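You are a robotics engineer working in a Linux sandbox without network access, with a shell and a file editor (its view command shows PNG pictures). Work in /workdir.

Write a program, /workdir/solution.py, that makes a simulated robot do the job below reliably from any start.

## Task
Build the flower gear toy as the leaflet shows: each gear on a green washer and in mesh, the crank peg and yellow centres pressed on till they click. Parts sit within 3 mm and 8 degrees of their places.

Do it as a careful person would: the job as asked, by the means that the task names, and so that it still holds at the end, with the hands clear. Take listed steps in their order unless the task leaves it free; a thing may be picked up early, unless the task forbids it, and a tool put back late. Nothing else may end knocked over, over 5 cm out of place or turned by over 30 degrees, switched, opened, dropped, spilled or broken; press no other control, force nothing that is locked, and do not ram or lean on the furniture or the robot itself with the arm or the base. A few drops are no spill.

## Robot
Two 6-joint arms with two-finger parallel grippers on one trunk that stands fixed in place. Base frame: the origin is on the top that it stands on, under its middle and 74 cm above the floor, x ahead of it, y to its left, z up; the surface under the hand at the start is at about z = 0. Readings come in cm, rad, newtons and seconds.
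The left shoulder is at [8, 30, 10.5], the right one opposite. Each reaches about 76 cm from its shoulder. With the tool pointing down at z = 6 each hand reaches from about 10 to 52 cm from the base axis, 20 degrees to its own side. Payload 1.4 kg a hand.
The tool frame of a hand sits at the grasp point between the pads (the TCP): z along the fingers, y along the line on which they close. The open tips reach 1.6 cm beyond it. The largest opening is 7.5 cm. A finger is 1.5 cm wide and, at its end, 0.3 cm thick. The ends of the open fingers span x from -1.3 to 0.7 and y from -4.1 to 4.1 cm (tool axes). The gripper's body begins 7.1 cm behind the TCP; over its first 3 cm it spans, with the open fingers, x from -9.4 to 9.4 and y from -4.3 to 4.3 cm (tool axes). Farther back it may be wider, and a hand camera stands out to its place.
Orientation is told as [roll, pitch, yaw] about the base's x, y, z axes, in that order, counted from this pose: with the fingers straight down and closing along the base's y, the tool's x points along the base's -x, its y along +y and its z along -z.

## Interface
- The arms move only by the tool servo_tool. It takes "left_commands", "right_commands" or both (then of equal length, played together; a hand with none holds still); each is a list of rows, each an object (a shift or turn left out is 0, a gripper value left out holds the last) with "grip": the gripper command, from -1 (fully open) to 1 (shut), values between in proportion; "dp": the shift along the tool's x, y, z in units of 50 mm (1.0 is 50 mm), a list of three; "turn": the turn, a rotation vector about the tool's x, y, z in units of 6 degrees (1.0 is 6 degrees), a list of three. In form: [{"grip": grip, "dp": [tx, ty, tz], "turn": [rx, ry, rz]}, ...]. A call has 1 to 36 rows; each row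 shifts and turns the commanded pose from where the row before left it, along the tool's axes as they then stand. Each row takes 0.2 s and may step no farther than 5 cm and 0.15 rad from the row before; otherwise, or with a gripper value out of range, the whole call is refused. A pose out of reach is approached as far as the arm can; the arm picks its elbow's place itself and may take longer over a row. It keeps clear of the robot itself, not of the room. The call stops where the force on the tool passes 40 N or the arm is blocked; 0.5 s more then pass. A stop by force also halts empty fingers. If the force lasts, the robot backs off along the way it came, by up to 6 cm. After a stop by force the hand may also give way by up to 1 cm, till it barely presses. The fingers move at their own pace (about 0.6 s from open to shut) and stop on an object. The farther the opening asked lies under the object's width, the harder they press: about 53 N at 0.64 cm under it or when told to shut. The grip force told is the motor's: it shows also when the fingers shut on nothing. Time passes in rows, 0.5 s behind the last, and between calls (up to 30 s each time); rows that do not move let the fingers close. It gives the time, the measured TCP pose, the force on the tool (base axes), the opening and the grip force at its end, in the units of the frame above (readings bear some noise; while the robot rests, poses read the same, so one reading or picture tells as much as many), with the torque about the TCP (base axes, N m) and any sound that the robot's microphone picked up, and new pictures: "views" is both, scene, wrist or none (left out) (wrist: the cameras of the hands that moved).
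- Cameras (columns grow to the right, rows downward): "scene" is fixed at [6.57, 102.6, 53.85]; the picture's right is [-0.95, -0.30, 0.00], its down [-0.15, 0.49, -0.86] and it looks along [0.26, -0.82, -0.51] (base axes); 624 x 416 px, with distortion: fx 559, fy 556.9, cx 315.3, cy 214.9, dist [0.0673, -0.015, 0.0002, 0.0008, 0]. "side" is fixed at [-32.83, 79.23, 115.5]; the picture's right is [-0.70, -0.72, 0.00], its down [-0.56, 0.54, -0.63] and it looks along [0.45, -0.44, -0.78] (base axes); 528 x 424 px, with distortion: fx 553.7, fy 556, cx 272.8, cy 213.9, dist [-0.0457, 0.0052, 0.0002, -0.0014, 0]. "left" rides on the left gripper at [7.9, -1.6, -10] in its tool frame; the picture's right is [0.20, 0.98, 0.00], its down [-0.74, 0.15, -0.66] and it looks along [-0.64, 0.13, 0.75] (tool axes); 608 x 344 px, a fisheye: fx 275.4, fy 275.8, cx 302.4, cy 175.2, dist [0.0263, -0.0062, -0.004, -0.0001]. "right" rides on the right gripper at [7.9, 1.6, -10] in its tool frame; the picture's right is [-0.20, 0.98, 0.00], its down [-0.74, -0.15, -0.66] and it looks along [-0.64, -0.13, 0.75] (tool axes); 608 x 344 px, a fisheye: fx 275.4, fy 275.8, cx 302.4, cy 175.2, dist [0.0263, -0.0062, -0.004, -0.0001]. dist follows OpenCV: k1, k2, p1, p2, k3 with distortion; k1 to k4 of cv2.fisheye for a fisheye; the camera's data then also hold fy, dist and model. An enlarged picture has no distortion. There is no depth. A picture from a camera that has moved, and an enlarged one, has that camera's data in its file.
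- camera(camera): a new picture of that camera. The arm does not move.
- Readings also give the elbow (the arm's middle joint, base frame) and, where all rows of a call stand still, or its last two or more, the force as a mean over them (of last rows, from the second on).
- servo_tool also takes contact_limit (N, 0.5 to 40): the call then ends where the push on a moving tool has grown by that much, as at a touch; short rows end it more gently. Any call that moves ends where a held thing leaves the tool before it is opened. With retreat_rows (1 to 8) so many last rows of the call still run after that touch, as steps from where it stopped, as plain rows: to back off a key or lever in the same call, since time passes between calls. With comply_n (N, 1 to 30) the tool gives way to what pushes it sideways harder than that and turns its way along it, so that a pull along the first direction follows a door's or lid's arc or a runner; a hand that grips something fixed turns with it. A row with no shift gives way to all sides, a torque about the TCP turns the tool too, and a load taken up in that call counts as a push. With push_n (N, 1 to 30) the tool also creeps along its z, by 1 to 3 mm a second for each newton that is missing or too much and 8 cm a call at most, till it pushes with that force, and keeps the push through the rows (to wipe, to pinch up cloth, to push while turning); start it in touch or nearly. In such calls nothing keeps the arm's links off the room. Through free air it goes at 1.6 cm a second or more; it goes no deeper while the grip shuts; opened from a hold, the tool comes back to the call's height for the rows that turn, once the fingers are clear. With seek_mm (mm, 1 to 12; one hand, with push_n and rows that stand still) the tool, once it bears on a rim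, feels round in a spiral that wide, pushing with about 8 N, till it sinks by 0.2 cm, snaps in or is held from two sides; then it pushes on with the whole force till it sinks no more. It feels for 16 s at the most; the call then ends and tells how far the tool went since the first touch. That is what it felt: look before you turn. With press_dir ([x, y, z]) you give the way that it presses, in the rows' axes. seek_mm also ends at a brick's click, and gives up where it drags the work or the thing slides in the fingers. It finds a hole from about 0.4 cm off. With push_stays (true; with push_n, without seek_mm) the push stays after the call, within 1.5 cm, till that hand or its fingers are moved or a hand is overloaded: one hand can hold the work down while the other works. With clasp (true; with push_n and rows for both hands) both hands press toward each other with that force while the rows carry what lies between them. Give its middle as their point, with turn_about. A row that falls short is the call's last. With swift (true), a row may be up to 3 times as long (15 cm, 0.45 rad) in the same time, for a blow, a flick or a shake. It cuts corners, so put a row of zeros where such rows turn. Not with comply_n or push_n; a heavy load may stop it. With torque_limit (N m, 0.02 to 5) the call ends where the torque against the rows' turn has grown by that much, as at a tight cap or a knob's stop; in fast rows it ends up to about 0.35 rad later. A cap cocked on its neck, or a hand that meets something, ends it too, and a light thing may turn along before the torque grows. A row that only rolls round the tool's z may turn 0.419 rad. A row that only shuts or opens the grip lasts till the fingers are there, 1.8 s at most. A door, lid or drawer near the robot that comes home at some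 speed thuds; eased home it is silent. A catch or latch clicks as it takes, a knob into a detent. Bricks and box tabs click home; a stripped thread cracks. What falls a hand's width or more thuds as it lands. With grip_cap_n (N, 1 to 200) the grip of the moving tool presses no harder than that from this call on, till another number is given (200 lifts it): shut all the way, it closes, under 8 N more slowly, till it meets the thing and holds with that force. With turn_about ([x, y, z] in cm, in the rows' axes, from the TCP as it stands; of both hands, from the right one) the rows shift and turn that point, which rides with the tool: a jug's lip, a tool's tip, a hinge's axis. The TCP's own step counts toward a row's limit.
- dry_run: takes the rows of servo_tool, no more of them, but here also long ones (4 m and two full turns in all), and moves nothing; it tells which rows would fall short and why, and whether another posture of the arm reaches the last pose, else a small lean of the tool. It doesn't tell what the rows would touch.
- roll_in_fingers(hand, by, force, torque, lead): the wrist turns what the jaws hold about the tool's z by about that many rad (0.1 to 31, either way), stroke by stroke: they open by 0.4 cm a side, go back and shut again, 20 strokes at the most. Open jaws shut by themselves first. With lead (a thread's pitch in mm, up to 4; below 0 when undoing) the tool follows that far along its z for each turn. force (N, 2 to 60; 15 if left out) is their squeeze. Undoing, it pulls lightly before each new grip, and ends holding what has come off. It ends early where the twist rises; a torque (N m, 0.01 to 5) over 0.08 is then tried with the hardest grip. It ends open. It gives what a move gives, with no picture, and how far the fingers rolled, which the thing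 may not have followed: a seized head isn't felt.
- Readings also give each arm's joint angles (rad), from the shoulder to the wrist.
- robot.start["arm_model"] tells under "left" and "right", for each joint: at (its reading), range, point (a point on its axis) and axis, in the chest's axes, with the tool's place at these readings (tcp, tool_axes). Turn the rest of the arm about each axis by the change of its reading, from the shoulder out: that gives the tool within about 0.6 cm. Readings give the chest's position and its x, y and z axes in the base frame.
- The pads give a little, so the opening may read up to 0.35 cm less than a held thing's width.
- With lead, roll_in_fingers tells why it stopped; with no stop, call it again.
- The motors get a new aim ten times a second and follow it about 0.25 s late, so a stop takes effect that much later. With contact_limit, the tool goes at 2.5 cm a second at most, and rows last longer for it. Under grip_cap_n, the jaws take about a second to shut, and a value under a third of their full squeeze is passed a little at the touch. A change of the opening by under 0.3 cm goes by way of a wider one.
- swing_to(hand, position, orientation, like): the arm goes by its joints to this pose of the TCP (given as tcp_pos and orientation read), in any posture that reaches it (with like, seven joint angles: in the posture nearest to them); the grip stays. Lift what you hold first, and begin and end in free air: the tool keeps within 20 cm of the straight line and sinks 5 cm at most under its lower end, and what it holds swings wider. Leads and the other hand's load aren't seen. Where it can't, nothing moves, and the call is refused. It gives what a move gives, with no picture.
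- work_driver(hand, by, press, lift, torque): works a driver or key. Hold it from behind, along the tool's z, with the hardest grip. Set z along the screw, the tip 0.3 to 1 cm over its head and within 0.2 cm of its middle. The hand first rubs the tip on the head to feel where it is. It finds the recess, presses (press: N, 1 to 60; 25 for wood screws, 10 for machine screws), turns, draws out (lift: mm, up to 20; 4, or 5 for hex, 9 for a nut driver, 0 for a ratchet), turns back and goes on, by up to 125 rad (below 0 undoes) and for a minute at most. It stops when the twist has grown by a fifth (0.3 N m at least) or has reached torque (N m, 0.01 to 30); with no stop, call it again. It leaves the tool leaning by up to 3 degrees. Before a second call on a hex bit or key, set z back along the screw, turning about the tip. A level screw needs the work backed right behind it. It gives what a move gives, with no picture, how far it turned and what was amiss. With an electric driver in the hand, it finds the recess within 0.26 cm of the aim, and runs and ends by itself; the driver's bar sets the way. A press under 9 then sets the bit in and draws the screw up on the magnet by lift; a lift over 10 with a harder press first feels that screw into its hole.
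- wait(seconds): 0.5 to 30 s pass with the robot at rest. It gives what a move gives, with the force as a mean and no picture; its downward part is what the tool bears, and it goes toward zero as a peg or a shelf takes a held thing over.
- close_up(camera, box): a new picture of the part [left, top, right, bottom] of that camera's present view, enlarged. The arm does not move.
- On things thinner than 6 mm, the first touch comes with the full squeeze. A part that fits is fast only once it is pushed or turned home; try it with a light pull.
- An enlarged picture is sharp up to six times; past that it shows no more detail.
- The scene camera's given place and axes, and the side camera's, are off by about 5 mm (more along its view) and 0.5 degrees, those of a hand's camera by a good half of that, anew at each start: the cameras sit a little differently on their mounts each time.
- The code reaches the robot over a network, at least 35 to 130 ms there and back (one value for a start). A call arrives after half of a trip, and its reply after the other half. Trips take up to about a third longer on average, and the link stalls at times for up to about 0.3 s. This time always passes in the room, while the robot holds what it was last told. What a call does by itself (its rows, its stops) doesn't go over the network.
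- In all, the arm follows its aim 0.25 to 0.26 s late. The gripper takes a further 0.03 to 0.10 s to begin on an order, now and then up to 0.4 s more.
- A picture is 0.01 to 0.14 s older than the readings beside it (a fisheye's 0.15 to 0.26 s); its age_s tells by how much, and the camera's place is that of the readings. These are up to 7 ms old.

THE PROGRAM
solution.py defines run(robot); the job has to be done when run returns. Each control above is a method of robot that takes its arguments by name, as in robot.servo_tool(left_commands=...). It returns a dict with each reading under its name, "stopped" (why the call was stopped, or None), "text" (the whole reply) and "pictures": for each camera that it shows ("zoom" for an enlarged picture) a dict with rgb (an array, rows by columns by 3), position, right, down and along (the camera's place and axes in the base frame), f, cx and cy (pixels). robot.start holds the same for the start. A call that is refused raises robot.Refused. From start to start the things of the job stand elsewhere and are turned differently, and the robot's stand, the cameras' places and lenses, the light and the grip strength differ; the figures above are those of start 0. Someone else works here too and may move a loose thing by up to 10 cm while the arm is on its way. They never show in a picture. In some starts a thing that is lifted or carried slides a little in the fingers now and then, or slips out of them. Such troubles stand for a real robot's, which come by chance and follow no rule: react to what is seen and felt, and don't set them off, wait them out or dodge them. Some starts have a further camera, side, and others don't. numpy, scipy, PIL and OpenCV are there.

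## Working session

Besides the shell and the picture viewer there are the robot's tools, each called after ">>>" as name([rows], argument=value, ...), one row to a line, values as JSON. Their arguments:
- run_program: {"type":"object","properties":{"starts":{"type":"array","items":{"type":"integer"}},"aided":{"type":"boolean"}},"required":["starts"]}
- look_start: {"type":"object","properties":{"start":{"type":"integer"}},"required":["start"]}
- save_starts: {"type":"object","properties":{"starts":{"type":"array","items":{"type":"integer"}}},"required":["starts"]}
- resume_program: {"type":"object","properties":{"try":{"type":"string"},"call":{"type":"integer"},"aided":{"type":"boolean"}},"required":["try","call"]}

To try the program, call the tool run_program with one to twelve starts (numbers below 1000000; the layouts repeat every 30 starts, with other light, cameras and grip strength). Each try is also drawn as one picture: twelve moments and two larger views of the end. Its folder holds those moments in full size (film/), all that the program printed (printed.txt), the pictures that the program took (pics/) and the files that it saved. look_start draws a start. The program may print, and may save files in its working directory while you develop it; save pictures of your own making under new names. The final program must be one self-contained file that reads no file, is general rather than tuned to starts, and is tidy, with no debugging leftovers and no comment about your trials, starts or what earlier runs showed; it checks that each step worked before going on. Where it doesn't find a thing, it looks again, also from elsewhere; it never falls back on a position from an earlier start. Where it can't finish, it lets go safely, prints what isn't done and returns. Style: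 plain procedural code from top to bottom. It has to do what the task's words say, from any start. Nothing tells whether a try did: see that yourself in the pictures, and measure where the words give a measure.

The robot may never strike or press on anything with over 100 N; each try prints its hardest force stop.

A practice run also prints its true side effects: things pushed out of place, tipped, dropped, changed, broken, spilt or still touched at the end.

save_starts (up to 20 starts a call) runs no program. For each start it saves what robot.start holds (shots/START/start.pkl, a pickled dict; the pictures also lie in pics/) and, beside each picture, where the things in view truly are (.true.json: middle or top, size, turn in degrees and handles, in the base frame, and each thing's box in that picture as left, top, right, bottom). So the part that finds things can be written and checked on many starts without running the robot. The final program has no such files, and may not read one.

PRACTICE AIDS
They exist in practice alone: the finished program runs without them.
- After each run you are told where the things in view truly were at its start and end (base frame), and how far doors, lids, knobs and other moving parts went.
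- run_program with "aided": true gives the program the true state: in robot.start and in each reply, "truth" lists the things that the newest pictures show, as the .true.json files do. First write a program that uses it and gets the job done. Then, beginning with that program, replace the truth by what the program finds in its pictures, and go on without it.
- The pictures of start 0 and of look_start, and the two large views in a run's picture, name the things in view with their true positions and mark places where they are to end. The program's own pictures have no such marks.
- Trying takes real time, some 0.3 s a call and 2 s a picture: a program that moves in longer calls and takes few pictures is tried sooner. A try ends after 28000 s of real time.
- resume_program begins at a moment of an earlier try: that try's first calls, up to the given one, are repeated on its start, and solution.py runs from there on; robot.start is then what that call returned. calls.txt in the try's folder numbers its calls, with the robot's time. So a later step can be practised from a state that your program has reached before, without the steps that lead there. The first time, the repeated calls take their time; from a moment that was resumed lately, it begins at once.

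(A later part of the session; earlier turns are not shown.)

```bash
cd /workdir && cat src/d_arm.py src/e_sight.py
```

```text
# ---------------------------------------------------------------- the arms

def arm_of(start, hand, terms):
    """An arm's dimensions. In its plane a point is the complex number height + i * reach."""
    model = start['arm_model'][hand]
    sign = np.sign(model['axis'][0][2])

    def angles(reading):
        return (np.array(reading)[JOINTS] - [0, 0, 0, 0, np.pi / 2, 0]) * [sign, 1, 1, 1, -sign, -sign]

    arm = SimpleNamespace(name=hand, side=-sign, terms=terms, way=np.zeros(6), held=None, in_step=False,
                          parked=False, aimed=None, knows_tips=False, shades=[], refused=[])
    q = angles(model['at'])
    arm.low, arm.high = np.sort([angles(ends) for ends in np.array(model['range']).T], axis=0)
    points = np.array(model['point'])[JOINTS] + start['chest position']
    axes = FLIP[:3, :3] @ model['tool_axes']
    pivot = points[5] + axes[2] * ((points[4] - points[5]) @ axes[2])
    arm.base = np.r_[points[0, :2], 0]
    arm.tool = axes @ (np.array(model['tcp']) + start['chest position'] - pivot)
    chain = (np.vstack([points[1:4], pivot]) - arm.base) @ spin(2, q[0])
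    chain = chain[:, 2] + 1j * chain[:, 0]
    arm.links = np.r_[chain[0], np.diff(chain) * np.exp(-1j * np.cumsum(q[1:4]))]
    arm.q = arm.aim = backward(arm, read_pose(start, hand))
    arm.lag = np.array([-FRICTION_LAG, FRICTION_LAG])
    arm.mount = inverse(read_pose(start, hand)) @ camera_pose(start['pictures'][hand])
    return arm


def read_pose(reply, hand):
    return frame(Rotation.from_euler('xyz', reply[hand + '_orientation']).as_matrix(), reply[hand + '_tcp_pos'])


def skeleton(arm, q):
    """Shoulder, elbow, wrist and the hand's pivot."""
    pitch = np.concatenate([np.zeros_like(q[..., :1]), np.cumsum(q[..., 1:4], -1)], -1)
    chain = np.cumsum(arm.links * np.exp(1j * pitch), -1)
    return arm.base + np.stack([chain.imag * np.cos(q[..., :1]), chain.imag * np.sin(q[..., :1]), chain.real], -1)


def forward(arm, q):
    rotation = spin(2, q[..., 0]) @ spin(1, q[..., 1:4].sum(-1) - np.pi) @ spin(0, q[..., 4]) @ spin(2, q[..., 5])
    return frame(rotation, skeleton(arm, q)[..., 3, :] + rotation @ arm.tool)


def backward(arm, pose):
    """The joint angles for a hand pose; beyond the arm's reach the elbow is stretched."""
    pivot = pose[..., :3, 3] - pose[..., :3, :3] @ arm.tool - arm.base
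    heading = np.arctan2(pivot[..., 1], pivot[..., 0])
    local = spin(2, -heading) @ pose[..., :3, :3]
    pitch = np.arctan2(local[..., 0, 2], local[..., 2, 2]) + np.pi
    shoulder, upper, fore, last = arm.links
    span = pivot[..., 2] + 1j * np.hypot(pivot[..., 0], pivot[..., 1]) - shoulder - last * np.exp(1j * pitch)
    cosine = (np.abs(span) ** 2 - abs(upper) ** 2 - abs(fore) ** 2) / (2 * abs(upper) * abs(fore))
    elbow = np.arccos(np.clip(cosine, -1, 1)) + np.angle(upper / fore)
    lift = np.angle(span / (upper + fore * np.exp(1j * elbow)))
    return np.stack([heading, lift, elbow, pitch - lift - elbow, -np.arcsin(np.clip(local[..., 1, 2], -1, 1)),
                     np.arctan2(local[..., 1, 0], local[..., 1, 1])], -1)


def hand_at(point, yaw, lean):
    """The hand leaning towards its camera's side, the pads astride a point that is level with their lowest corner."""
    corner = TIP_CORNER[0] if lean >= 0 else 0.8
    ahead = frame(position=((corner - 0.15) * np.cos(lean) ** 3, 0, 0))
    return frame(spin(2, yaw), point) @ ahead @ frame(spin(1, -lean)) @ frame(position=(-corner, 0, -TIP_CORNER[2]))


def stance(arm, heading, reach, height, turn, lean):
    heading, turn = -arm.side * heading, -arm.side * turn
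    return hand_at(arm.base + [reach * np.cos(heading), reach * np.sin(heading), height], heading + turn, lean)


# ---------------------------------------------------------------- the estimator

def begin(robot):
    job = SimpleNamespace(robot=robot, state=np.zeros(87), part=np.eye(4), grip=np.eye(4), sounds=[], missed={})
    job.loose, job.built, job.failed, job.dropped = [], [], [], False
    job.leaflet, job.walls = None, np.full((len(MAP_Y), len(MAP_X)), 99.0)
    job.arms = [arm_of(robot.start, hand, slice(15 + 36 * i, 51 + 36 * i)) for i, hand in enumerate(HANDS)]
    job.shapes = {kind: shape_of(kind) for kind in ('board', *HEIGHT)}
    spread = np.r_[[0.025] * 3, [0.05] * 3, DRIFT_SIZE, [0.008] * 6, [0.002] * 6, [0.4] * 3, [0.006] * 3,
                   [2.0] * 3, [0.008] * 3]
    job.doubt = np.diag(np.r_[[1.0] * 15, spread, spread] ** 2)
    for arm in job.arms:
        terms, read = job.state[arm.terms], read_pose(robot.start, arm.name)
        terms[SAG], terms[STAND][4] = np.array([0, 3, 2, 12, -3, 0]) / 1000, -0.014
        terms[PLAY] = -PLAY_WIDTH * [1, 0.3, 0.3, 0.7, 0.7, 0.5]
        correct(job, lambda state: (pose_of(job, 'hand', arm, state) - read)[:3, 3], np.eye(3) * 0.3 ** 2)
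    take(job, robot.start)
    return job


def bend(arm, state, q, way):
    """How far the links stand from what the motors read: offsets, sag under weight and play."""
    terms = state[arm.terms]
    pitch = np.r_[0, np.cumsum(q[1:4])]
    reach = (arm.links * np.exp(1j * pitch)).imag
    lever = np.cumsum(reach[::-1])[::-1] - arm.tool[2] * np.sin(pitch[3])
    load = np.r_[0, lever[1:], -arm.tool[2] * np.sin(q[4]), 0] / 30
    return terms[OFFSET] + terms[DRIFT] + terms[SAG] * load + terms[PLAY] * way


def stand_of(arm, state):
    """How the whole arm stands off its nominal place."""
    stand = twist(state[arm.terms][STAND])
    stand[:3, 3] += arm.base - stand[:3, :3] @ arm.base
    return stand


def angles_for(job, arm, pose):
    """The true joint angles that bring the hand to a pose."""
    return backward(arm, inverse(stand_of(arm, job.state)) @ pose)


def true_angles(job, arm):
    return arm.q + bend(arm, job.state, arm.q, arm.way)


def pose_of(job, what, arm=None, state=None):
    """The estimated pose of the board, a part on the table or the board, or an arm's hand, eye or held part."""
    state = job.state if state is None else state
    if what == 'board':
        return flat(*state[BOARD][:2], 0, state[BOARD][2])
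    if what in ('loose', 'mounted'):
        return (np.eye(4) if what == 'loose' else pose_of(job, 'board', arm, state)) @ job.part @ twist(state[PART])
    hand = stand_of(arm, state) @ forward(arm, arm.q + bend(arm, state, arm.q, arm.way))
    if what == 'eye':
        return hand @ arm.mount @ twist(state[arm.terms][MOUNT])
    return hand @ job.grip @ twist(state[HELD]) if what == 'held' else hand


def seen(job, what, arm, state=None):
    """A pose in the frame of an arm's camera."""
    return inverse(pose_of(job, 'eye', arm, state)) @ pose_of(job, what, arm, state)


def forget(job, slot, value, spread):
    job.state[slot] = value
    job.doubt[slot, :] = job.doubt[:, slot] = 0
    job.doubt[slot, slot] = np.diag(np.square(spread))


def let_drift(job, arm, kept):
    """Keep only a share of what is known of the drift of an arm's joints."""
    drift = np.arange(len(job.state))[arm.terms][DRIFT]
    job.state[drift] *= kept
    job.doubt[drift, :] *= kept
    job.doubt[:, drift] *= kept
    job.doubt[drift, drift] += (1 - kept ** 2) * DRIFT_SIZE ** 2


def lose_trust(job, arm):
    """Allow for a larger drift of an arm's joints than was thought."""
    drift = np.arange(len(job.state))[arm.terms][DRIFT]
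    job.doubt[drift, drift] += (3 * DRIFT_SIZE) ** 2


def correct(job, misses, noise):
    """An iterated Kalman step that drives misses(state), whose covariance is noise, towards zero."""
    state = job.state
    for _ in range(3):
        value, jacobian = misses(state), slopes(misses, state)
        gain = job.doubt @ jacobian.T @ np.linalg.inv(jacobian @ job.doubt @ jacobian.T + noise)
        before, state = state, job.state - gain @ (value + jacobian @ (job.state - state))
        if np.abs(misses(state) - value - jacobian @ (state - before)).max() < 0.002:
            break
    keep = np.eye(len(state)) - gain @ jacobian
    job.state, job.doubt = state, keep @ job.doubt @ keep.T + gain @ noise @ gain.T


def expected(job, what, arm):
    """The pose in which a hand's camera should see a thing, and its covariance."""
    guess = seen(job, what, arm)
    jacobian = slopes(lambda state: untwist(inverse(guess) @ seen(job, what, arm, state)), job.state)
    return guess, jacobian @ job.doubt @ jacobian.T + np.eye(6) * 1e-8


def absorb(job, what, arm, guess, doubt, found, floor):
    """Take a fit that was made with (guess, doubt) as its prior into the state."""
    noise = np.linalg.inv(np.linalg.inv(found.doubt) - np.linalg.inv(doubt) + np.eye(6) * 1e-3)
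    beyond = noise @ np.linalg.solve(doubt, untwist(inverse(guess) @ found.pose))
    correct(job, lambda state: untwist(inverse(found.pose) @ seen(job, what, arm, state)) - beyond, noise + floor)


# ---------------------------------------------------------------- motion

def take(job, reply):
    """Take in a reply's readings."""
    job.reply = reply
    job.sounds += [sound for sound in ('pop', 'snap', 'click') if sound in str(reply.get('heard'))]
    for arm in job.arms:
        q = backward(arm, read_pose(reply, arm.name))
        change = q - arm.q
        arm.q, arm.way = q, np.clip(arm.way + change / PLAY_WIDTH, -1, 1)
        arm.opening = reply[arm.name + '_grip_width']
        if np.abs(change).max() > 1e-3:
            let_drift(job, arm, 0.9 * np.exp(-np.abs(change).max() / 0.3))
        if arm.name in reply.get('pictures', {}):
            arm.picture = balanced(reply['pictures'][arm.name])


def aim_for(job, arm, true, way):
    """The joint aim that brings the links to true angles when each joint arrives turning the given way."""
    reading = true - bend(arm, job.state, true - bend(arm, job.state, true, way), way)
    return reading + np.abs(way) * np.where(way > 0, arm.lag[1], arm.lag[0])


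def row_between(start, end):
    step = untwist(inverse(start @ FLIP) @ end @ FLIP)
    return {'dp': (step[:3] / 5).tolist(), 'turn': (np.degrees(step[3:]) / 6).tolist()}


def steer(job, arm, aims, pace=3.0, rest=0, opening=None, look=False, **options):
    """Go through joint aims, pace cm a row at most. Returns False if the move was stopped."""
    poses = [forward(arm, arm.aim)]
    for start, end in zip([arm.aim, *aims], aims):
        step = untwist(inverse(forward(arm, start)) @ forward(arm, end))
        count = int(np.ceil(max(np.linalg.norm(step[:3]) / pace, np.linalg.norm(step[3:]) / 0.125,
                                np.abs(end - start)[1:4].max() / JOINT_STEP, 0.5)))
        while True:
            between = forward(arm, np.linspace(start, end, count + 1))
            steps = np.array([untwist(inverse(a) @ b) for a, b in zip(between, between[1:])]).reshape(-1, 2, 3)
            if (np.linalg.norm(steps, axis=2) < [4.9, 0.145]).all():
                break
            count += 1
        poses += list(between[1:])
    poses += poses[-1:] * (rest + 2 * look)
    rows = [row_between(a, b) for a, b in zip(poses, poses[1:])]
    if opening is not None:
        rows[0]['grip'] = float(np.clip(1 - 2 * opening / WIDEST, -1, 1))
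    for first in range(0, len(rows), 36):
        views = 'wrist' if look and first + 36 >= len(rows) else 'none'
        take(job, job.robot.servo_tool(**{arm.name + '_commands': rows[first:first + 36]}, views=views, **options))
        trace('call', job, arm, aims[-1] if aims else arm.aim)
        if job.reply['stopped']:
            arm.aim, arm.in_step = arm.q, False
            return False
    arm.aim = aims[-1] if aims else arm.aim
    return True


def follow(job, arm, path, **options):
    """Go through true joint angles."""
    ways = np.clip(np.diff([true_angles(job, arm), *path], axis=0) / 0.004, -1, 1)
    if not steer(job, arm, [aim_for(job, arm, true, way) for true, way in zip(path, ways)], **options):
        return False
    arm.way = np.where(np.abs(ways[-1]) == 1, ways[-1], arm.way)
    return True


def line(job, arm, pose):
    """True joint angles along the straight line from the hand to a pose."""
    hand = pose_of(job, 'hand', arm)
    step = untwist(inverse(hand) @ pose)
    count = 1 + int(np.linalg.norm(step[:3]) / 1.5 + np.linalg.norm(step[3:]) / 0.12)
    return [angles_for(job, arm, hand @ twist(step * (k + 1) / count)) for k in range(count)]


def sinking(arm, pose):
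    """The way each joint turns as the hand sinks to a pose."""
    return np.where(backward(arm, pose) - backward(arm, lifted(pose, 1)) < -1e-3, -1, 1)


def settle(job, arm, pose, **options):
    """Come down to a pose so that every joint arrives from a known side, and learn how far each one lags."""
    way = sinking(arm, pose)
    before = aim_for(job, arm, angles_for(job, arm, lifted(pose, 0.3)) - way * 0.006, -way)
    aim = aim_for(job, arm, angles_for(job, arm, pose), way)
    if not steer(job, arm, [before, before, (before + 2 * aim) / 3, aim], **{'rest': 1, **options}):
        return False
    arm.way, sides = way.astype(float), ((way + 1) // 2, range(6))
    if np.abs(aim - arm.q - arm.lag[sides]).max() < 0.014:
        arm.lag[sides] += 0.25 * (aim - arm.q - arm.lag[sides])
    return True


def sink(job, arm, pose, pace=0.4, **options):
    """Go on straight down from a pose that the hand has settled at."""
    aim = aim_for(job, arm, angles_for(job, arm, pose), sinking(arm, pose))
    return steer(job, arm, [aim], pace=pace, rest=2, **options)


def rise(job, arm, height, **options):
    """Go straight up, as far as that is within reach."""
    path = [q for q in line(job, arm, lifted(pose_of(job, 'hand', arm), height)) if within_reach(job, arm, q, 0.04)]
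    return follow(job, arm, path or [true_angles(job, arm)], pace=1.0, **options)


def within_reach(job, arm, q, margin=0.07):
    reading = q - job.state[arm.terms][OFFSET]
    return (np.minimum(reading - arm.low, arm.high - reading).min(-1) > margin) & (reading[..., 2] > 0.35)


def get_in_step(job, arm):
    """Set the commanded pose anew, since rows only add to it. The hand has to be in free air."""
    pose = forward(arm, arm.aim)
    with suppress(job.robot.Refused):
        take(job, job.robot.swing_to(hand=arm.name, position=pose[:3, 3].tolist(),
                                     orientation=Rotation.from_matrix(pose[:3, :3]).as_euler('xyz').tolist()))
        arm.in_step = True


def close_up(job, arm, point, half, scale=28):
    """An enlarged picture round a point in the camera's frame, half cm to each side, with scale pixels to the cm."""
    height, width = arm.picture['rgb'].shape[:2]
    size = int(np.clip(half * arm.picture['f'] / np.linalg.norm(point), 52, height // 2))
    x, y = np.clip(pixels(arm.picture, point), size, [width - size, height - size]).astype(int).tolist()
    zoom = job.robot.close_up(camera=arm.name, box=[x - size, y - size, x + size, y + size])['pictures']['zoom']
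    k = min(scale * np.linalg.norm(point) / zoom['f'], 1)
    rgb = cv2.resize(zoom['rgb'].astype(np.float32), None, fx=k, fy=k, interpolation=cv2.INTER_AREA)
    return balanced({'rgb': rgb, 'f': zoom['f'] * k, 'cx': (zoom['cx'] + 0.5) * k - 0.5,
                     'cy': (zoom['cy'] + 0.5) * k - 0.5}, arm.picture['gain'])


# ---------------------------------------------------------------- measuring with the hand cameras

def sight(job, arm, picture, kind, what, start=None):
    """Fit a thing to its edges and, if enough of them are found, learn from it."""
    guess, doubt = expected(job, what, arm)
    floor = np.diag([0.01] * 3 + [0.0005] * 3) ** 2
    if kind != 'board':
        ray = inverse(guess)[:3, 3] / np.linalg.norm(guess[:3, 3])
        floor = np.diag([0.015] * 3 + [0.03 / RADIUS[kind]] * 2 + [0.005]) ** 2
        floor[:3, :3] += np.outer(ray, ray) * (0.5 / RADIUS[kind]) ** 2
    doubt = 2 * doubt + 2 * floor * (what == 'loose')
    found = fit(picture, job.shapes[kind], guess, doubt, start, None if kind == 'board' else 0.3 if what == 'loose' else 0.2)
    trace('sight', kind, picture, found, guess)
    if found.length < (18 if kind == 'board' else 1.2 * RADIUS[kind]):
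        return False
    if what == 'loose' and found.share < (0.22 if kind in GEARS else 0.45):
        return False
    absorb(job, what, arm, guess, doubt, found, floor)
    return True


def see_board(job, arm):
    """Measure the board, which may have been shifted since it was last seen."""
    guess = seen(job, 'board', arm)
    pose, score = locate(arm.picture, job.shapes['board'], guess, 12, np.radians([0, -4, 4, -8, 8, -14, 14]), 0.25)
    there = locate(arm.picture, job.shapes['board'], guess, 0, [0], 0.25)[1]
    trace('board', round(score, 2), round(there, 2), untwist(inverse(guess) @ pose)[[0, 1, 5]])
    job.doubt[BOARD, BOARD] += np.diag([0.02, 0.02, 0.001]) ** 2
    if score < max(there + 0.12, 0.33):
        return there > 0.12 and sight(job, arm, arm.picture, 'board', 'board')
    if np.trace(expected(job, 'board', arm)[1][:3, :3]) < 0.5:
        shifted = pose_of(job, 'eye', arm) @ pose
        forget(job, BOARD, [*shifted[:2, 3], yaw_of(shifted)], [0.6, 0.6, 0.06])
    return sight(job, arm, arm.picture, 'board', 'board', pose)


def see_part(job, arm, picture, kind, what, slack, play):
    """Find a part within slack and a play of turn from where it is expected, and measure it."""
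    turns = np.linspace(-play, play, 1 + 2 * int(play / 0.05)) if FOLDS[kind] else [0]
    pose, score = locate(picture, job.shapes[kind], seen(job, what, arm), slack, turns)
    trace('located', kind, what, round(score, 2), untwist(inverse(seen(job, what, arm)) @ pose)[[0, 1, 5]])
    return score > 0.35 and sight(job, arm, picture, kind, what, pose)


def zoomed(job, arm, kind, what):
    middle = moved(seen(job, what, arm), [0, 0, HEIGHT[kind] / 2])
    return close_up(job, arm, middle, max(RADIUS[kind], HEIGHT[kind] / 3) + 0.9)


def see_held(job, arm):
    """Measure the part in the fingers, which may have slid since it was last seen."""
    job.doubt[HELD, HELD] += np.diag([0.08, 0.08, 0.04, 0.012, 0.012, 0.03]) ** 2
    found = see_part(job, arm, zoomed(job, arm, arm.held, 'held'), arm.held, 'held', 0.8, 0.11)
    trace('held', job, arm)
    return found


def see_mounted(job, arm, place, height_doubt):
    """Measure a part on its place: how far it stands above its seat, or None. Its turn is noted."""
    job.part = place.pose
    forget(job, PART, 0, [0.04, 0.04, height_doubt, 0.02, 0.02, 0.2])
    picture = zoomed(job, arm, place.kind, 'mounted')
    if not see_part(job, arm, picture, place.kind, 'mounted', 1.2, np.pi / max(FOLDS[place.kind], 1)):
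        return None
    arm.zoom = picture
    trace('mounted', place.kind, job.state[PART][:3], np.degrees(job.state[PART][3:]))
    place.pose = place.pose @ flat(0, 0, 0, job.state[PART][5])
    return job.state[PART][2]


def stud_turn(job, arm, picture, what):
    """The turn by whole teeth that brings the red gear's x axis to its stud, or None if the stud does not show."""
    turns, scores = np.arange(TEETH['red']) * 2 * np.pi / TEETH['red'], []
    for turn in turns:
        stud = seen(job, what, arm) @ flat(0, 0, 0, turn) @ flat(STUD_OFFSET, 0, DISC)
        points, tangents, _ = outline(shape_of('stud'), inverse(stud)[:3, 3], 0.04)
        shading = np.log(np.maximum(across(picture, stud, points, tangents, np.arange(-2, 3))[0], 0) + 20)
        scores.append(np.log(np.linalg.norm(np.diff(shading, axis=1), axis=2).max(1) + 0.01).mean())
    trace('stud', job, pose_of(job, what) @ flat(0, 0, 0, turns[np.argmax(scores)]), np.exp(scores), picture, seen(job, what, arm))
    return turns[np.argmax(scores)] if np.diff(np.sort(scores))[-1] > 0.3 else None


def see_stud(job, arm, part):
    """Turn the loose red gear's pose so that its stud stands on the x axis."""
    job.part = flat(*part.pose[:3, 3], yaw_of(part.pose))
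    forget(job, PART, 0, [0.6, 0.6, 0.005, 0.003, 0.003, 0.1])
    picture = zoomed(job, arm, 'red', 'loose')
    turn = stud_turn(job, arm, picture, 'loose') if see_part(job, arm, picture, 'red', 'loose', 0.6, 0.11) else None
    if turn is not None:
        part.pose, part.stud_seen = pose_of(job, 'loose') @ flat(0, 0, 0, turn), part.picture


def see_fingertips(job, arm):
    """Learn how the camera sits on the hand from where the wide open fingertips show. They are what stays dark."""
    corners = np.array([[TIP_CORNER[0], side * (WIDEST / 2 + TIP_CORNER[1]), TIP_CORNER[2]] for side in (1, -1)])
    picture = close_up(job, arm, moved(inverse(arm.mount), corners.mean(0)), WIDEST / 2 + 1.5, 56)
    arm.shades.append(looks('dark', hsv_of(cv2.GaussianBlur(picture['image'], (0, 0), 0.8))))
    if len(arm.shades) < 2:
        return

    def misses(state):
        return (pixels(picture, moved(seen(job, 'hand', arm, state), corners)) - spots).ravel()

    dark = cv2.morphologyEx((np.mean(arm.shades, 0) > 0.6).astype(np.uint8), cv2.MORPH_OPEN, np.ones((3, 3)))
    span, spots = int(picture['f'] / 14), []
    for x, y in pixels(picture, moved(seen(job, 'hand', arm), corners)).astype(int):
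        left, top = max(x - span, 0), max(y - span, 0)
        labels = cv2.connectedComponents(dark[top:y + 2 * span, left:x + span])[1]
        if not labels[-1].any():
            return
        rows, columns = np.nonzero(labels == np.bincount(labels[-1][labels[-1] > 0]).argmax())
        tip = rows < rows.min() + span / 4
        trace('wedge', rows.min(), round(tip.sum() / span ** 2, 3), round(np.ptp(columns[tip]) / span, 2))
        if rows.min() == 0 or np.ptp(columns[tip]) > 0.62 * span or tip.sum() < span ** 2 / 18:
            return
        spots.append([left + columns[rows < rows.min() + span / 11].mean(), top + rows.min()])
    noise, slope, off = np.eye(4) * (span * 0.02) ** 2, slopes(misses, job.state), misses(job.state)
    trace('tips', picture, np.array(spots), off, off @ np.linalg.solve(slope @ job.doubt @ slope.T + noise, off))
    if off @ np.linalg.solve(slope @ job.doubt @ slope.T + noise, off) < 25:
        correct(job, misses, noise)
        arm.knows_tips = True


def find_board(job, views):
    """Search whole pictures for the board, then calibrate the arms on every picture that shows it."""
    finds = [locate(view.picture, job.shapes['board'], inverse(pose_of(job, 'eye', view)) @ flat(30, 0), 40,
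                    np.radians(np.arange(0, 360, 5)), 0.4) for view in views]
    order = np.argsort([-score for _, score in finds])
    trace('finds', np.round([score for _, score in finds], 2))
    pose, score = finds[order[0]]
    if score < 0.45:
        return False
    pose = pose_of(job, 'eye', views[order[0]]) @ pose
    forget(job, BOARD, [*pose[:2, 3], yaw_of(pose)], [5, 5, 0.2])
    sightings = 0
    for index in order:
        let_drift(job, views[index], 0)
        sightings += see_board(job, views[index])
    return sightings > 0
```

```bash
cd /workdir && cat src/f_map.py src/g_plan.py
```

```text
# ---------------------------------------------------------------- what stands on the table

def from_board(job, points):
    """How far points are from the board's slab."""
    local = moved(inverse(pose_of(job, 'board')), points)
    beside = np.linalg.norm(np.maximum(np.abs(local[..., :2]) - BOARD_HALF, 0), axis=-1)
    return np.maximum(beside, local[..., 2] - BOARD_TOP)


def from_leaflet(job, points):
    if job.leaflet is None:
        return np.full(points.shape[:-1], 99.0)
    (half, height, lean), (x, y, z) = LEAFLET, np.moveaxis(moved(inverse(job.leaflet), points), -1, 0)
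    return np.max([z * np.sin(lean) - x * np.cos(lean), np.abs(y) - half, z - height], axis=0)


def from_rod(start, end, points):
    along = end - start
    share = np.clip(((points - start) * along).sum(-1) / (along ** 2).sum(-1), 0, 1)
    return np.linalg.norm(points - start - share[..., None] * along, axis=-1)


def from_posts(posts, points):
    """How far points are from upright cylinders, given as rows of x, y, radius and height."""
    x, y, radius, height = np.reshape(posts, (-1, 4)).T
    beside = np.hypot(points[..., :1] - x, points[..., 1:2] - y) - radius
    return np.maximum(beside, points[..., 2:] - height).min(-1, initial=99)


def posts_of(kind, pose):
    x, y, z = pose[:3, 3]
    if kind in GEARS:
        return [(x, y, RADIUS[kind], z + DISC), (x, y, 1.0, z + HEIGHT[kind])]
    return [(x, y, RADIUS[kind], z + HEIGHT[kind])]


def board_posts(job, skip=None):
    """The axles and the parts that have been put on, save for those that stand at skip."""
    board = pose_of(job, 'board')
    posts = [(*moved(board, [x, y, 0])[:2], 0.4, AXLE_TOP) for x, y in AXLES]
    posts += [post for part in job.built for post in posts_of(part.kind, board @ part.pose)]
    return [post for post in posts if skip is None or apart(post, skip) > 0.5]


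def loose_posts(job, skip=None):
    return [post for part in job.loose for post in posts_of(part.kind, part.pose)
            if skip is None or apart(post, skip) > 0.5]


def map_table(job, views):
    """Mark where bare wood shows, and find the leaflet as a long white edge that rises from it."""
    cells = grid(MAP_X, MAP_Y, 0)
    wood, white = np.zeros((2, *cells.shape[:2]))
    for view in views:
        eye = pose_of(job, 'eye', view)
        hsv = sampled(view.picture, moved(inverse(eye), cells))
        free = from_board(job, cells + (eye[:3, 3] - cells) * BOARD_TOP / eye[2, 3]) > 1
        weight = free * (from_board(job, cells) > 1) / np.linalg.norm(cells - eye[:3, 3], axis=-1) ** 2
        wood += weight * looks('wood', hsv)
        white += weight * looks('white', hsv)
    job.wood = wood > white / 2
    evidence = np.where(job.wood, -1, white > 0)
    around, best = grid(*[np.arange(-54, 55) * 0.5] * 2, 0), 0.25
    for yaw in np.radians(np.arange(-90, 91, 2)):
        behind, along, _ = np.moveaxis(np.abs(around @ spin(2, yaw) - [2, 0, 0]) - [2, LEAFLET[0], 0], -1, 0)
        front = (around @ spin(2, yaw))[..., 0] < 0
        template = 1.0 * (behind < 0) * np.where(along < 0, 1, -4.0 * (along < 5)) - front * (behind < 4) * (along < 5)
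        score, shift = best_match([evidence], [template])
        if score > best:
            best, job.leaflet = score, flat(*cells[len(MAP_Y) // 2, len(MAP_X) // 2, :2] + shift * 0.5, 0, yaw)
    trace('leaflet', best, job.leaflet[:2, 3], np.degrees(yaw_of(job.leaflet)))
    walls = cv2.morphologyEx(((evidence > 0) & (from_leaflet(job, cells) > 5)).astype(np.uint8), cv2.MORPH_OPEN,
                             np.ones((17, 17)))
    job.walls = cv2.distanceTransform(1 - walls, cv2.DIST_L2, 3) * 0.5
    job.evidence = evidence


def on_map(layer, points):
    rows = np.clip(np.searchsorted(MAP_Y, points[..., 1]), 0, len(MAP_Y) - 1)
    return layer[rows, np.clip(np.searchsorted(MAP_X, points[..., 0]), 0, len(MAP_X) - 1)]


def turns_of(kind):
    return np.arange(8) * np.pi / 4 / FOLDS[kind] if FOLDS[kind] else [0]


def blobs(hsv, kind, cell):
    """The middles, in cm from the first cell, of the patches that have a part's colour and roughly its size."""
    mask = cv2.morphologyEx(looks(kind, hsv).astype(np.uint8), cv2.MORPH_OPEN, np.ones((3, 3)))
    _, _, boxes, middles = cv2.connectedComponentsWithStats(mask)
    size = boxes[1:, 4] * (cell / RADIUS[kind]) ** 2
    return middles[1:][(size > 1) & (size < 7 * max(1, HEIGHT[kind] / RADIUS[kind]))] * cell


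def scan(job, view, level=0.0):
    """Bring the list of the parts that lie loose on the table, or on the board's level, up to date with a picture."""
    eye = pose_of(job, 'eye', view)
    cell, steps = 0.15, np.arange(-42, 42, 0.15)
    cells = grid(steps + eye[0, 3], steps + eye[1, 3], level + 0.6)
    hsv = sampled(view.picture, moved(inverse(eye), cells))
    bare = looks('wood', hsv)
    for part in job.loose if level == 0 else []:
        near = np.linalg.norm(cells[..., :2] - part.pose[:2, 3], axis=-1) < RADIUS[part.kind] / 2 + 0.05 * part.range
        if near.any() and bare[near].mean() > 0.97:
            miss(job, part)
    for kind in HEIGHT:
        for middle in blobs(hsv, kind, cell):
            spot = cells[0, 0] + [*middle, 0]
            ray = np.linspace(spot, eye[:3, 3], 80)
            hidden = min(from_board(job, ray).min(), from_leaflet(job, ray).min() + 0.5,
                         from_posts(board_posts(job), ray).min()) < 0.1
            if hidden or apart(spot, job.state[BOARD]) > 62 or level > 0 and from_board(job, spot * [1, 1, 0]) > 0:
                continue
            guess = inverse(eye) @ flat(*spot[:2], level)
            pose, score = locate(view.picture, job.shapes[kind], guess, 3, turns_of(kind), 0.09)
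            trace('blob', kind, spot[:2], round(score, 2), round(np.linalg.norm(pose[:3, 3])))
            if score > 0.5:
                note(job, SimpleNamespace(kind=kind, pose=eye @ pose, range=np.linalg.norm(pose[:3, 3]) / score ** 2,
                                          picture=view.picture))


def strike(job, part):
    job.loose = [other for other in job.loose if other is not part]


def miss(job, part):
    """Strike a part that is not where it was; a search for its kind will begin there."""
    job.missed[part.kind] = part.pose[:3, 3] * [1, 1, 0]
    strike(job, part)


def note(job, part):
    """Enter a sighting in the list of loose parts, unless that part has been seen much better."""
    gaps = [apart(known.pose[:2, 3], part.pose[:2, 3]) - max(1 + 0.03 * (known.range + part.range), 1.5 * RADIUS[part.kind])
            if known.kind == part.kind and known.picture is not part.picture else 99 for known in job.loose]
    if min(gaps, default=99) > 0:
        job.loose.append(part)
    elif part.range < max(1.2 * job.loose[np.argmin(gaps)].range, 40):
        vars(job.loose[np.argmin(gaps)]).update(vars(part))


# ---------------------------------------------------------------- planning

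def hand_balls(arm, opening):
    """Balls (x, y, z, radius) in the hand's frame that stand for its fingers, body and camera."""
    balls = [(4.4, 0, 14, 2.9), (4.4, 0, 19, 2.9), (*arm.mount[:3, 3] + [0, 0, 1], 2.2)]
    balls += [(x, y, z, 0.5) for x in (-0.2, 4.4, 8.9) for y in (-3.8, 0, 3.8) for z in (5.5, 10.5)]
    for z, radius in zip(np.linspace(-1.6, 4.5, 8), np.linspace(0.15, 0.75, 8)):
        back = np.interp(z, *FINGER_BACK)
        balls += [(x, side * (opening / 2 + radius), z + radius, radius) for side in (1, -1)
                  for x in np.linspace(TIP_CORNER[0] + radius, back - radius, 3 + int(back / 2))]
    return np.array(balls)


def placed(arm, q, balls):
    """The middles and radii of the hand's balls and of the wrist's motor, for rows of joint angles."""
    poses = forward(arm, q)
    motor = skeleton(arm, q)[:, 3] + spin(2, q[:, 0]) @ spin(1, q[:, 1:4].sum(1) - np.pi) @ [7, 0, 1]
    points = balls[:, :3] @ poses[:, :3, :3].transpose(0, 2, 1) + poses[:, None, :3, 3]
    return np.hstack([points, motor[:, None]]), np.r_[balls[:, 3], 3.5]


def room(job, arm, q, balls, posts):
    """The hand's clearance from what stands on the table."""
    points, radii = placed(arm, q, balls)
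    points = moved(stand_of(arm, job.state), points)
    return (np.min([from_board(job, points), from_posts(posts, points), from_leaflet(job, points) - 1,
                    on_map(job.walls, points) - 2], axis=0) - radii).min(1)


def elbow_room(job, arm, q, balls):
    """The rough clearance of the hand from its own arm, and of hand and forearm from the rest of the robot."""
    reading = q - job.state[arm.terms][OFFSET]
    (points, radii), joints = placed(arm, reading, balls), skeleton(arm, reading)[:, :, None]
    own = np.minimum(from_rod(arm.base, joints[:, 0], points) - 5.5, from_rod(joints[:, 0], joints[:, 1], points) - 3.7)
    own = (own - radii).min(1)
    points = np.hstack([points, *np.linspace(joints[:, 1], joints[:, 2], 5), joints[:, 3]])
    other = other_arm(job, arm)
    rest = stance(other, *PARKED)
    chain = [other.base, *skeleton(other, backward(other, rest)), rest[:3, 3]]
    rods = [*MAST, *zip(chain, chain[1:], (6.5, 5.5, 6, 6, 10))]
    rods += [(each.base + [0, -8, 3], each.base + [0, 8, 3], 4.5) for each in job.arms]
    rest = np.min([from_rod(np.array(a), np.array(b), points) - radius for a, b, radius in rods], axis=0)
    return np.minimum(own, (rest - np.r_[radii, [4.5] * 6]).min(1))


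def other_arm(job, arm):
    return job.arms[arm.name == HANDS[0]]


def handiest(job, point):
    return min(job.arms, key=lambda arm: abs(apart(point, arm.base) - 28))


def strain(job, arm, poses, balls, posts):
    """The cost of hand poses: infinite out of reach or in collision, and rising as room runs short."""
    q = angles_for(job, arm, poses)
    cost, reached = np.full(len(q), np.inf), within_reach(job, arm, q)
    if reached.any():
        things, robot = room(job, arm, q[reached], balls, posts), elbow_room(job, arm, q[reached], balls)
        tight = 3 * np.maximum(1 - things, 0) ** 2 + 0.4 * np.maximum(2 - robot, 0) ** 2
        cost[reached] = np.where((things > 0.08) & (robot > -2), tight, np.inf)
    for refused in arm.refused:
        cost += 4 * (np.abs(q - refused).max(1) < 0.14)
    return cost


def heading_of(arm, point):
    return np.arctan2(point[1] - arm.base[1], point[0] - arm.base[0])


def best_yaw(job, arm, kind, point, lean, rise, yaws=None):
    """The cheapest hand yaw, and its cost, for holding a part at a point and some way above it."""
    heading = heading_of(arm, point)
    yaws = heading + np.radians(np.arange(-110, 111, 10)) if yaws is None else np.array(yaws)
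    posts = board_posts(job, point) + loose_posts(job, point)
    poses = hand_at(np.add(point, [0, 0, GRIP_LEVEL[kind]]), yaws, lean)
    cost = 0.3 * wrapped(yaws - heading) ** 2
    for height, opening in ((0, WIDTH[kind]), (0, OPENING[kind]), (rise, OPENING[kind])):
        cost += strain(job, arm, lifted(poses, height + 0.4 * (point[2] > 1)), hand_balls(arm, opening), posts) / 2
    return cost.min(), yaws[cost.argmin()]


def grip_yaws(part):
    """The hand yaws at which the pads meet a washer's petal squarely, or pass the red gear's stud."""
    if part.kind == WASHER:
        return yaw_of(part.pose) + np.pi / 2 + np.arange(10) * np.pi / 5
    if getattr(part, 'stud_seen', None) is part.picture:
        return yaw_of(part.pose) + np.radians([0, -8, 8, 150, 165, 180, 195, 210])
    return None


def free_spots(job, kind):
    """Points of bare table with room for a part and the fingers, those handiest for both arms first."""
    spots = grid(np.arange(0, 55, 3.0), np.arange(-45, 46, 3.0), 0).reshape(-1, 3)
    spare = np.min([from_board(job, spots), from_posts(loose_posts(job), spots), from_leaflet(job, spots) - 5], axis=0)
    bare = on_map(job.wood, spots[:, None] + ring(RADIUS[kind] + 1, RADIUS[kind] + 1, 0, count=12)).all(1)
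    reaches = np.array([np.linalg.norm(spots - arm.base, axis=1) for arm in job.arms])
    cost = reaches.max(0) + 2 * np.maximum(28 - reaches.min(0), 0) + 2 * np.maximum(25 - spots[:, 0], 0) - 2 * np.minimum(spare, 7)
    order = np.argsort(cost)
    return spots[order][(bare & (spare > RADIUS[kind] + 2.2))[order]]


def plan_for(job, part, place):
    """The cheapest way to bring a part to its place: straight there, or to a spot from where that is possible."""
    kind, ways = part.kind, [(arm, lean) for arm in job.arms for lean in LEANS]
    lift, target = HEIGHT[kind] - GRIP_LEVEL[kind] + 1.4, seat_of(job, place)[:3, 3]
    picks = [best_yaw(job, arm, kind, part.pose[:3, 3], lean, lift, grip_yaws(part)) for arm, lean in ways]
    pick = np.array([cost + 2 * abs(lean) + 0.4 * (part.picture is not arm.picture)
                     for (cost, _), (arm, lean) in zip(picks, ways)])
    finish = np.array([best_yaw(job, arm, kind, target, lean, AXLE_TOP + 1 - target[2])[0] + 12 * lean ** 2
                       if -0.3 < lean < 0.4 else np.inf for arm, lean in ways])
    costs, spot = pick + finish, None
    for candidate in free_spots(job, kind)[:24] if costs.min() > finish.min() + pick.min() + 2 else []:
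        there = np.array([best_yaw(job, arm, kind, candidate, lean, lift)[0] for arm, lean in ways])
        relayed = pick + there + (there + finish).min() + 2
        if relayed.min() < costs.min() and apart(candidate, part.pose[:2, 3]) > 4:
            costs, spot = relayed, candidate
    best = costs.argmin()
    if costs[best] == np.inf:
        arm = handiest(job, part.pose[:3, 3])
        return SimpleNamespace(cost=np.inf, arm=arm, lean=0.2, yaw=heading_of(arm, part.pose[:3, 3]), spot=None)
    return SimpleNamespace(cost=costs[best], arm=ways[best][0], lean=ways[best][1], yaw=picks[best][1], spot=spot)


def seat_of(job, place):
    return pose_of(job, 'board') @ place.pose


def grip_of(job):
    return job.grip @ twist(job.state[HELD])


def travel_height(job):
    return max(post[3] for post in board_posts(job)) + 1.5


def balls_with_load(job, arm):
    balls = hand_balls(arm, max(arm.opening, 2))
    if arm.held is None:
        return balls
    rim = np.vstack([ring(r, r, 0.3, count=12) for r in np.arange(RADIUS[arm.held] - 0.3, 0, -1.2)])
    return np.vstack([balls, np.c_[moved(grip_of(job), rim), np.full(len(rim), 0.3)]])


def raised(job, arm, q, balls, posts, height, farthest):
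    """Joint angles like q with the hand brought up to a height, drawn in or leaning back where it has to."""
    pose = stand_of(arm, job.state) @ forward(arm, q)
    tips = moved(pose, TIP_MIDDLE)
    outward = flat(*tips, heading_of(arm, tips))
    reach = apart(tips, arm.base)
    pulls, leans = (part.ravel() for part in np.meshgrid([0, 2, 5, 9, 14, -3, -7, -12], [0, 0.15, 0.3, 0.5]))
    shifts = np.outer(pulls + max(reach - farthest, 0), [-1, 0, 0])
    poses = outward @ frame(spin(1, -leans), shifts) @ inverse(outward) @ pose
    lowest = (poses[:, 2, :3] @ balls[:, :3].T - balls[:, 3]).min(1) + poses[:, 2, 3]
    poses[:, 2, 3] += np.maximum(height - lowest, 0)
    cost = strain(job, arm, poses, balls, posts) + np.abs(pulls) / 8 + 2 * leans
    return angles_for(job, arm, poses[cost.argmin()])


def allowed(job, arm, path, last):
    """Whether the robot would follow true joint angles to the last without falling short."""
    samples = [*path[::len(path) // 24 + 1][1:], path[-1], last]
    poses = forward(arm, np.array([arm.aim, *(aim_for(job, arm, true, np.zeros(6)) for true in samples)]))
    rows = [row_between(a, b) for a, b in zip(poses, poses[1:])]
    with suppress(job.robot.Refused):
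        text = job.robot.dry_run(**{arm.name + '_commands': rows})['text']
        trace('dry run', text)
        return text.startswith('every row is in reach')
    return False


def routes(job, arm, start, goal):
    """Ways between joint angles that keep clear of things, first those that also keep well clear of the robot."""
    balls, posts, tight = balls_with_load(job, arm), board_posts(job) + loose_posts(job), []
    direct = np.linalg.norm((forward(arm, goal) - forward(arm, start))[:3, 3]) < 12
    for above, farthest in [(None, 99)] * int(direct) + [(0, 99), (2.5, 99), (0, 40), (2.5, 30), (2.5, 22), (7, 22), (7, 16)]:
        route = [start, goal]
        if above is not None:
            route[1:1] = [raised(job, arm, q, balls, posts, travel_height(job) + above, farthest) for q in route]
        path = np.vstack([np.linspace(a, b, 2 + int(np.abs(b - a).max() / 0.03)) for a, b in zip(route, route[1:])])
        things, robot = room(job, arm, path, balls, posts), elbow_room(job, arm, path, balls)
        corners = [b for a, b in zip(route, route[1:]) if np.abs(b - a).max() > 0.005 or b is goal]
        if things.min() > min(things[0], things[-1], 1.1) - 0.15:
            trace('route', above, farthest, things[[0, -1]], round(things.min(), 2), robot[[0, -1]], round(robot.min(), 2))
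            if robot.min() > min(robot[0], robot[-1], 2.3) - 0.3:
                yield corners, path
            elif robot.min() > min(robot[0], robot[-1], 0.5) - 0.8:
                tight.append((robot.min(), corners, path))
    yield from (way[1:] for way in sorted(tight, key=lambda way: -way[0]))


def go(job, arm, pose, onward=None, **options):
    """Travel to a pose by a clear route, if the onward pose can be reached from there."""
    if not arm.in_step:
        get_in_step(job, arm)
    goal = angles_for(job, arm, pose)
    last = goal if onward is None else angles_for(job, arm, onward)
    for corners, path in routes(job, arm, true_angles(job, arm), goal):
        if allowed(job, arm, path, last):
            if follow(job, arm, corners, **{'rest': 1, **options}) and np.abs(arm.aim - arm.q).max() < 0.045:
                return True
            arm.aim, arm.in_step = arm.q, False
            break
    trace('! go failed', arm.name, pose[:3, 3])
    if arm.held is None or holding(arm):
        arm.refused.append(last)
    return False


def holding(arm):
    return arm.held is not None and abs(arm.opening - WIDTH[arm.held] + 0.15) < 0.45


def look_at(job, arm, point, yaw, lean, opening):
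    """Look at a point from back along the hand's axis, as near to a given yaw and lean as there is room for."""
    choices = [(turn, tilt, back) for turn in (0, -0.3, 0.3, -0.7, 0.7, -1.2, 1.2, -2, 2)
               for tilt in (lean, 0, 0.2, 0.4, 0.6, 0.8) for back in (0, 3, 8, 16)]
    height = travel_height(job) + GRIP_LEVEL.get(arm.held, 0) - point[2]
    poses = np.array([hand_at(point, yaw + turn, tilt) @ flat(0, 0, height / np.cos(tilt) + back)
                      for turn, tilt, back in choices])
    wish = np.abs(np.subtract(choices, [0, lean, 0])) @ [1, 2, 0.2]
    balls = hand_balls(arm, opening) if arm.held is None else balls_with_load(job, arm)
    for _ in range(3):
        cost = wish + strain(job, arm, poses, balls, board_posts(job) + loose_posts(job))
        best = cost.argmin()
        if cost[best] < np.inf and go(job, arm, poses[best], opening=None if arm.held else opening, look=True):
            return True
        wish[best] = np.inf
    return False
```

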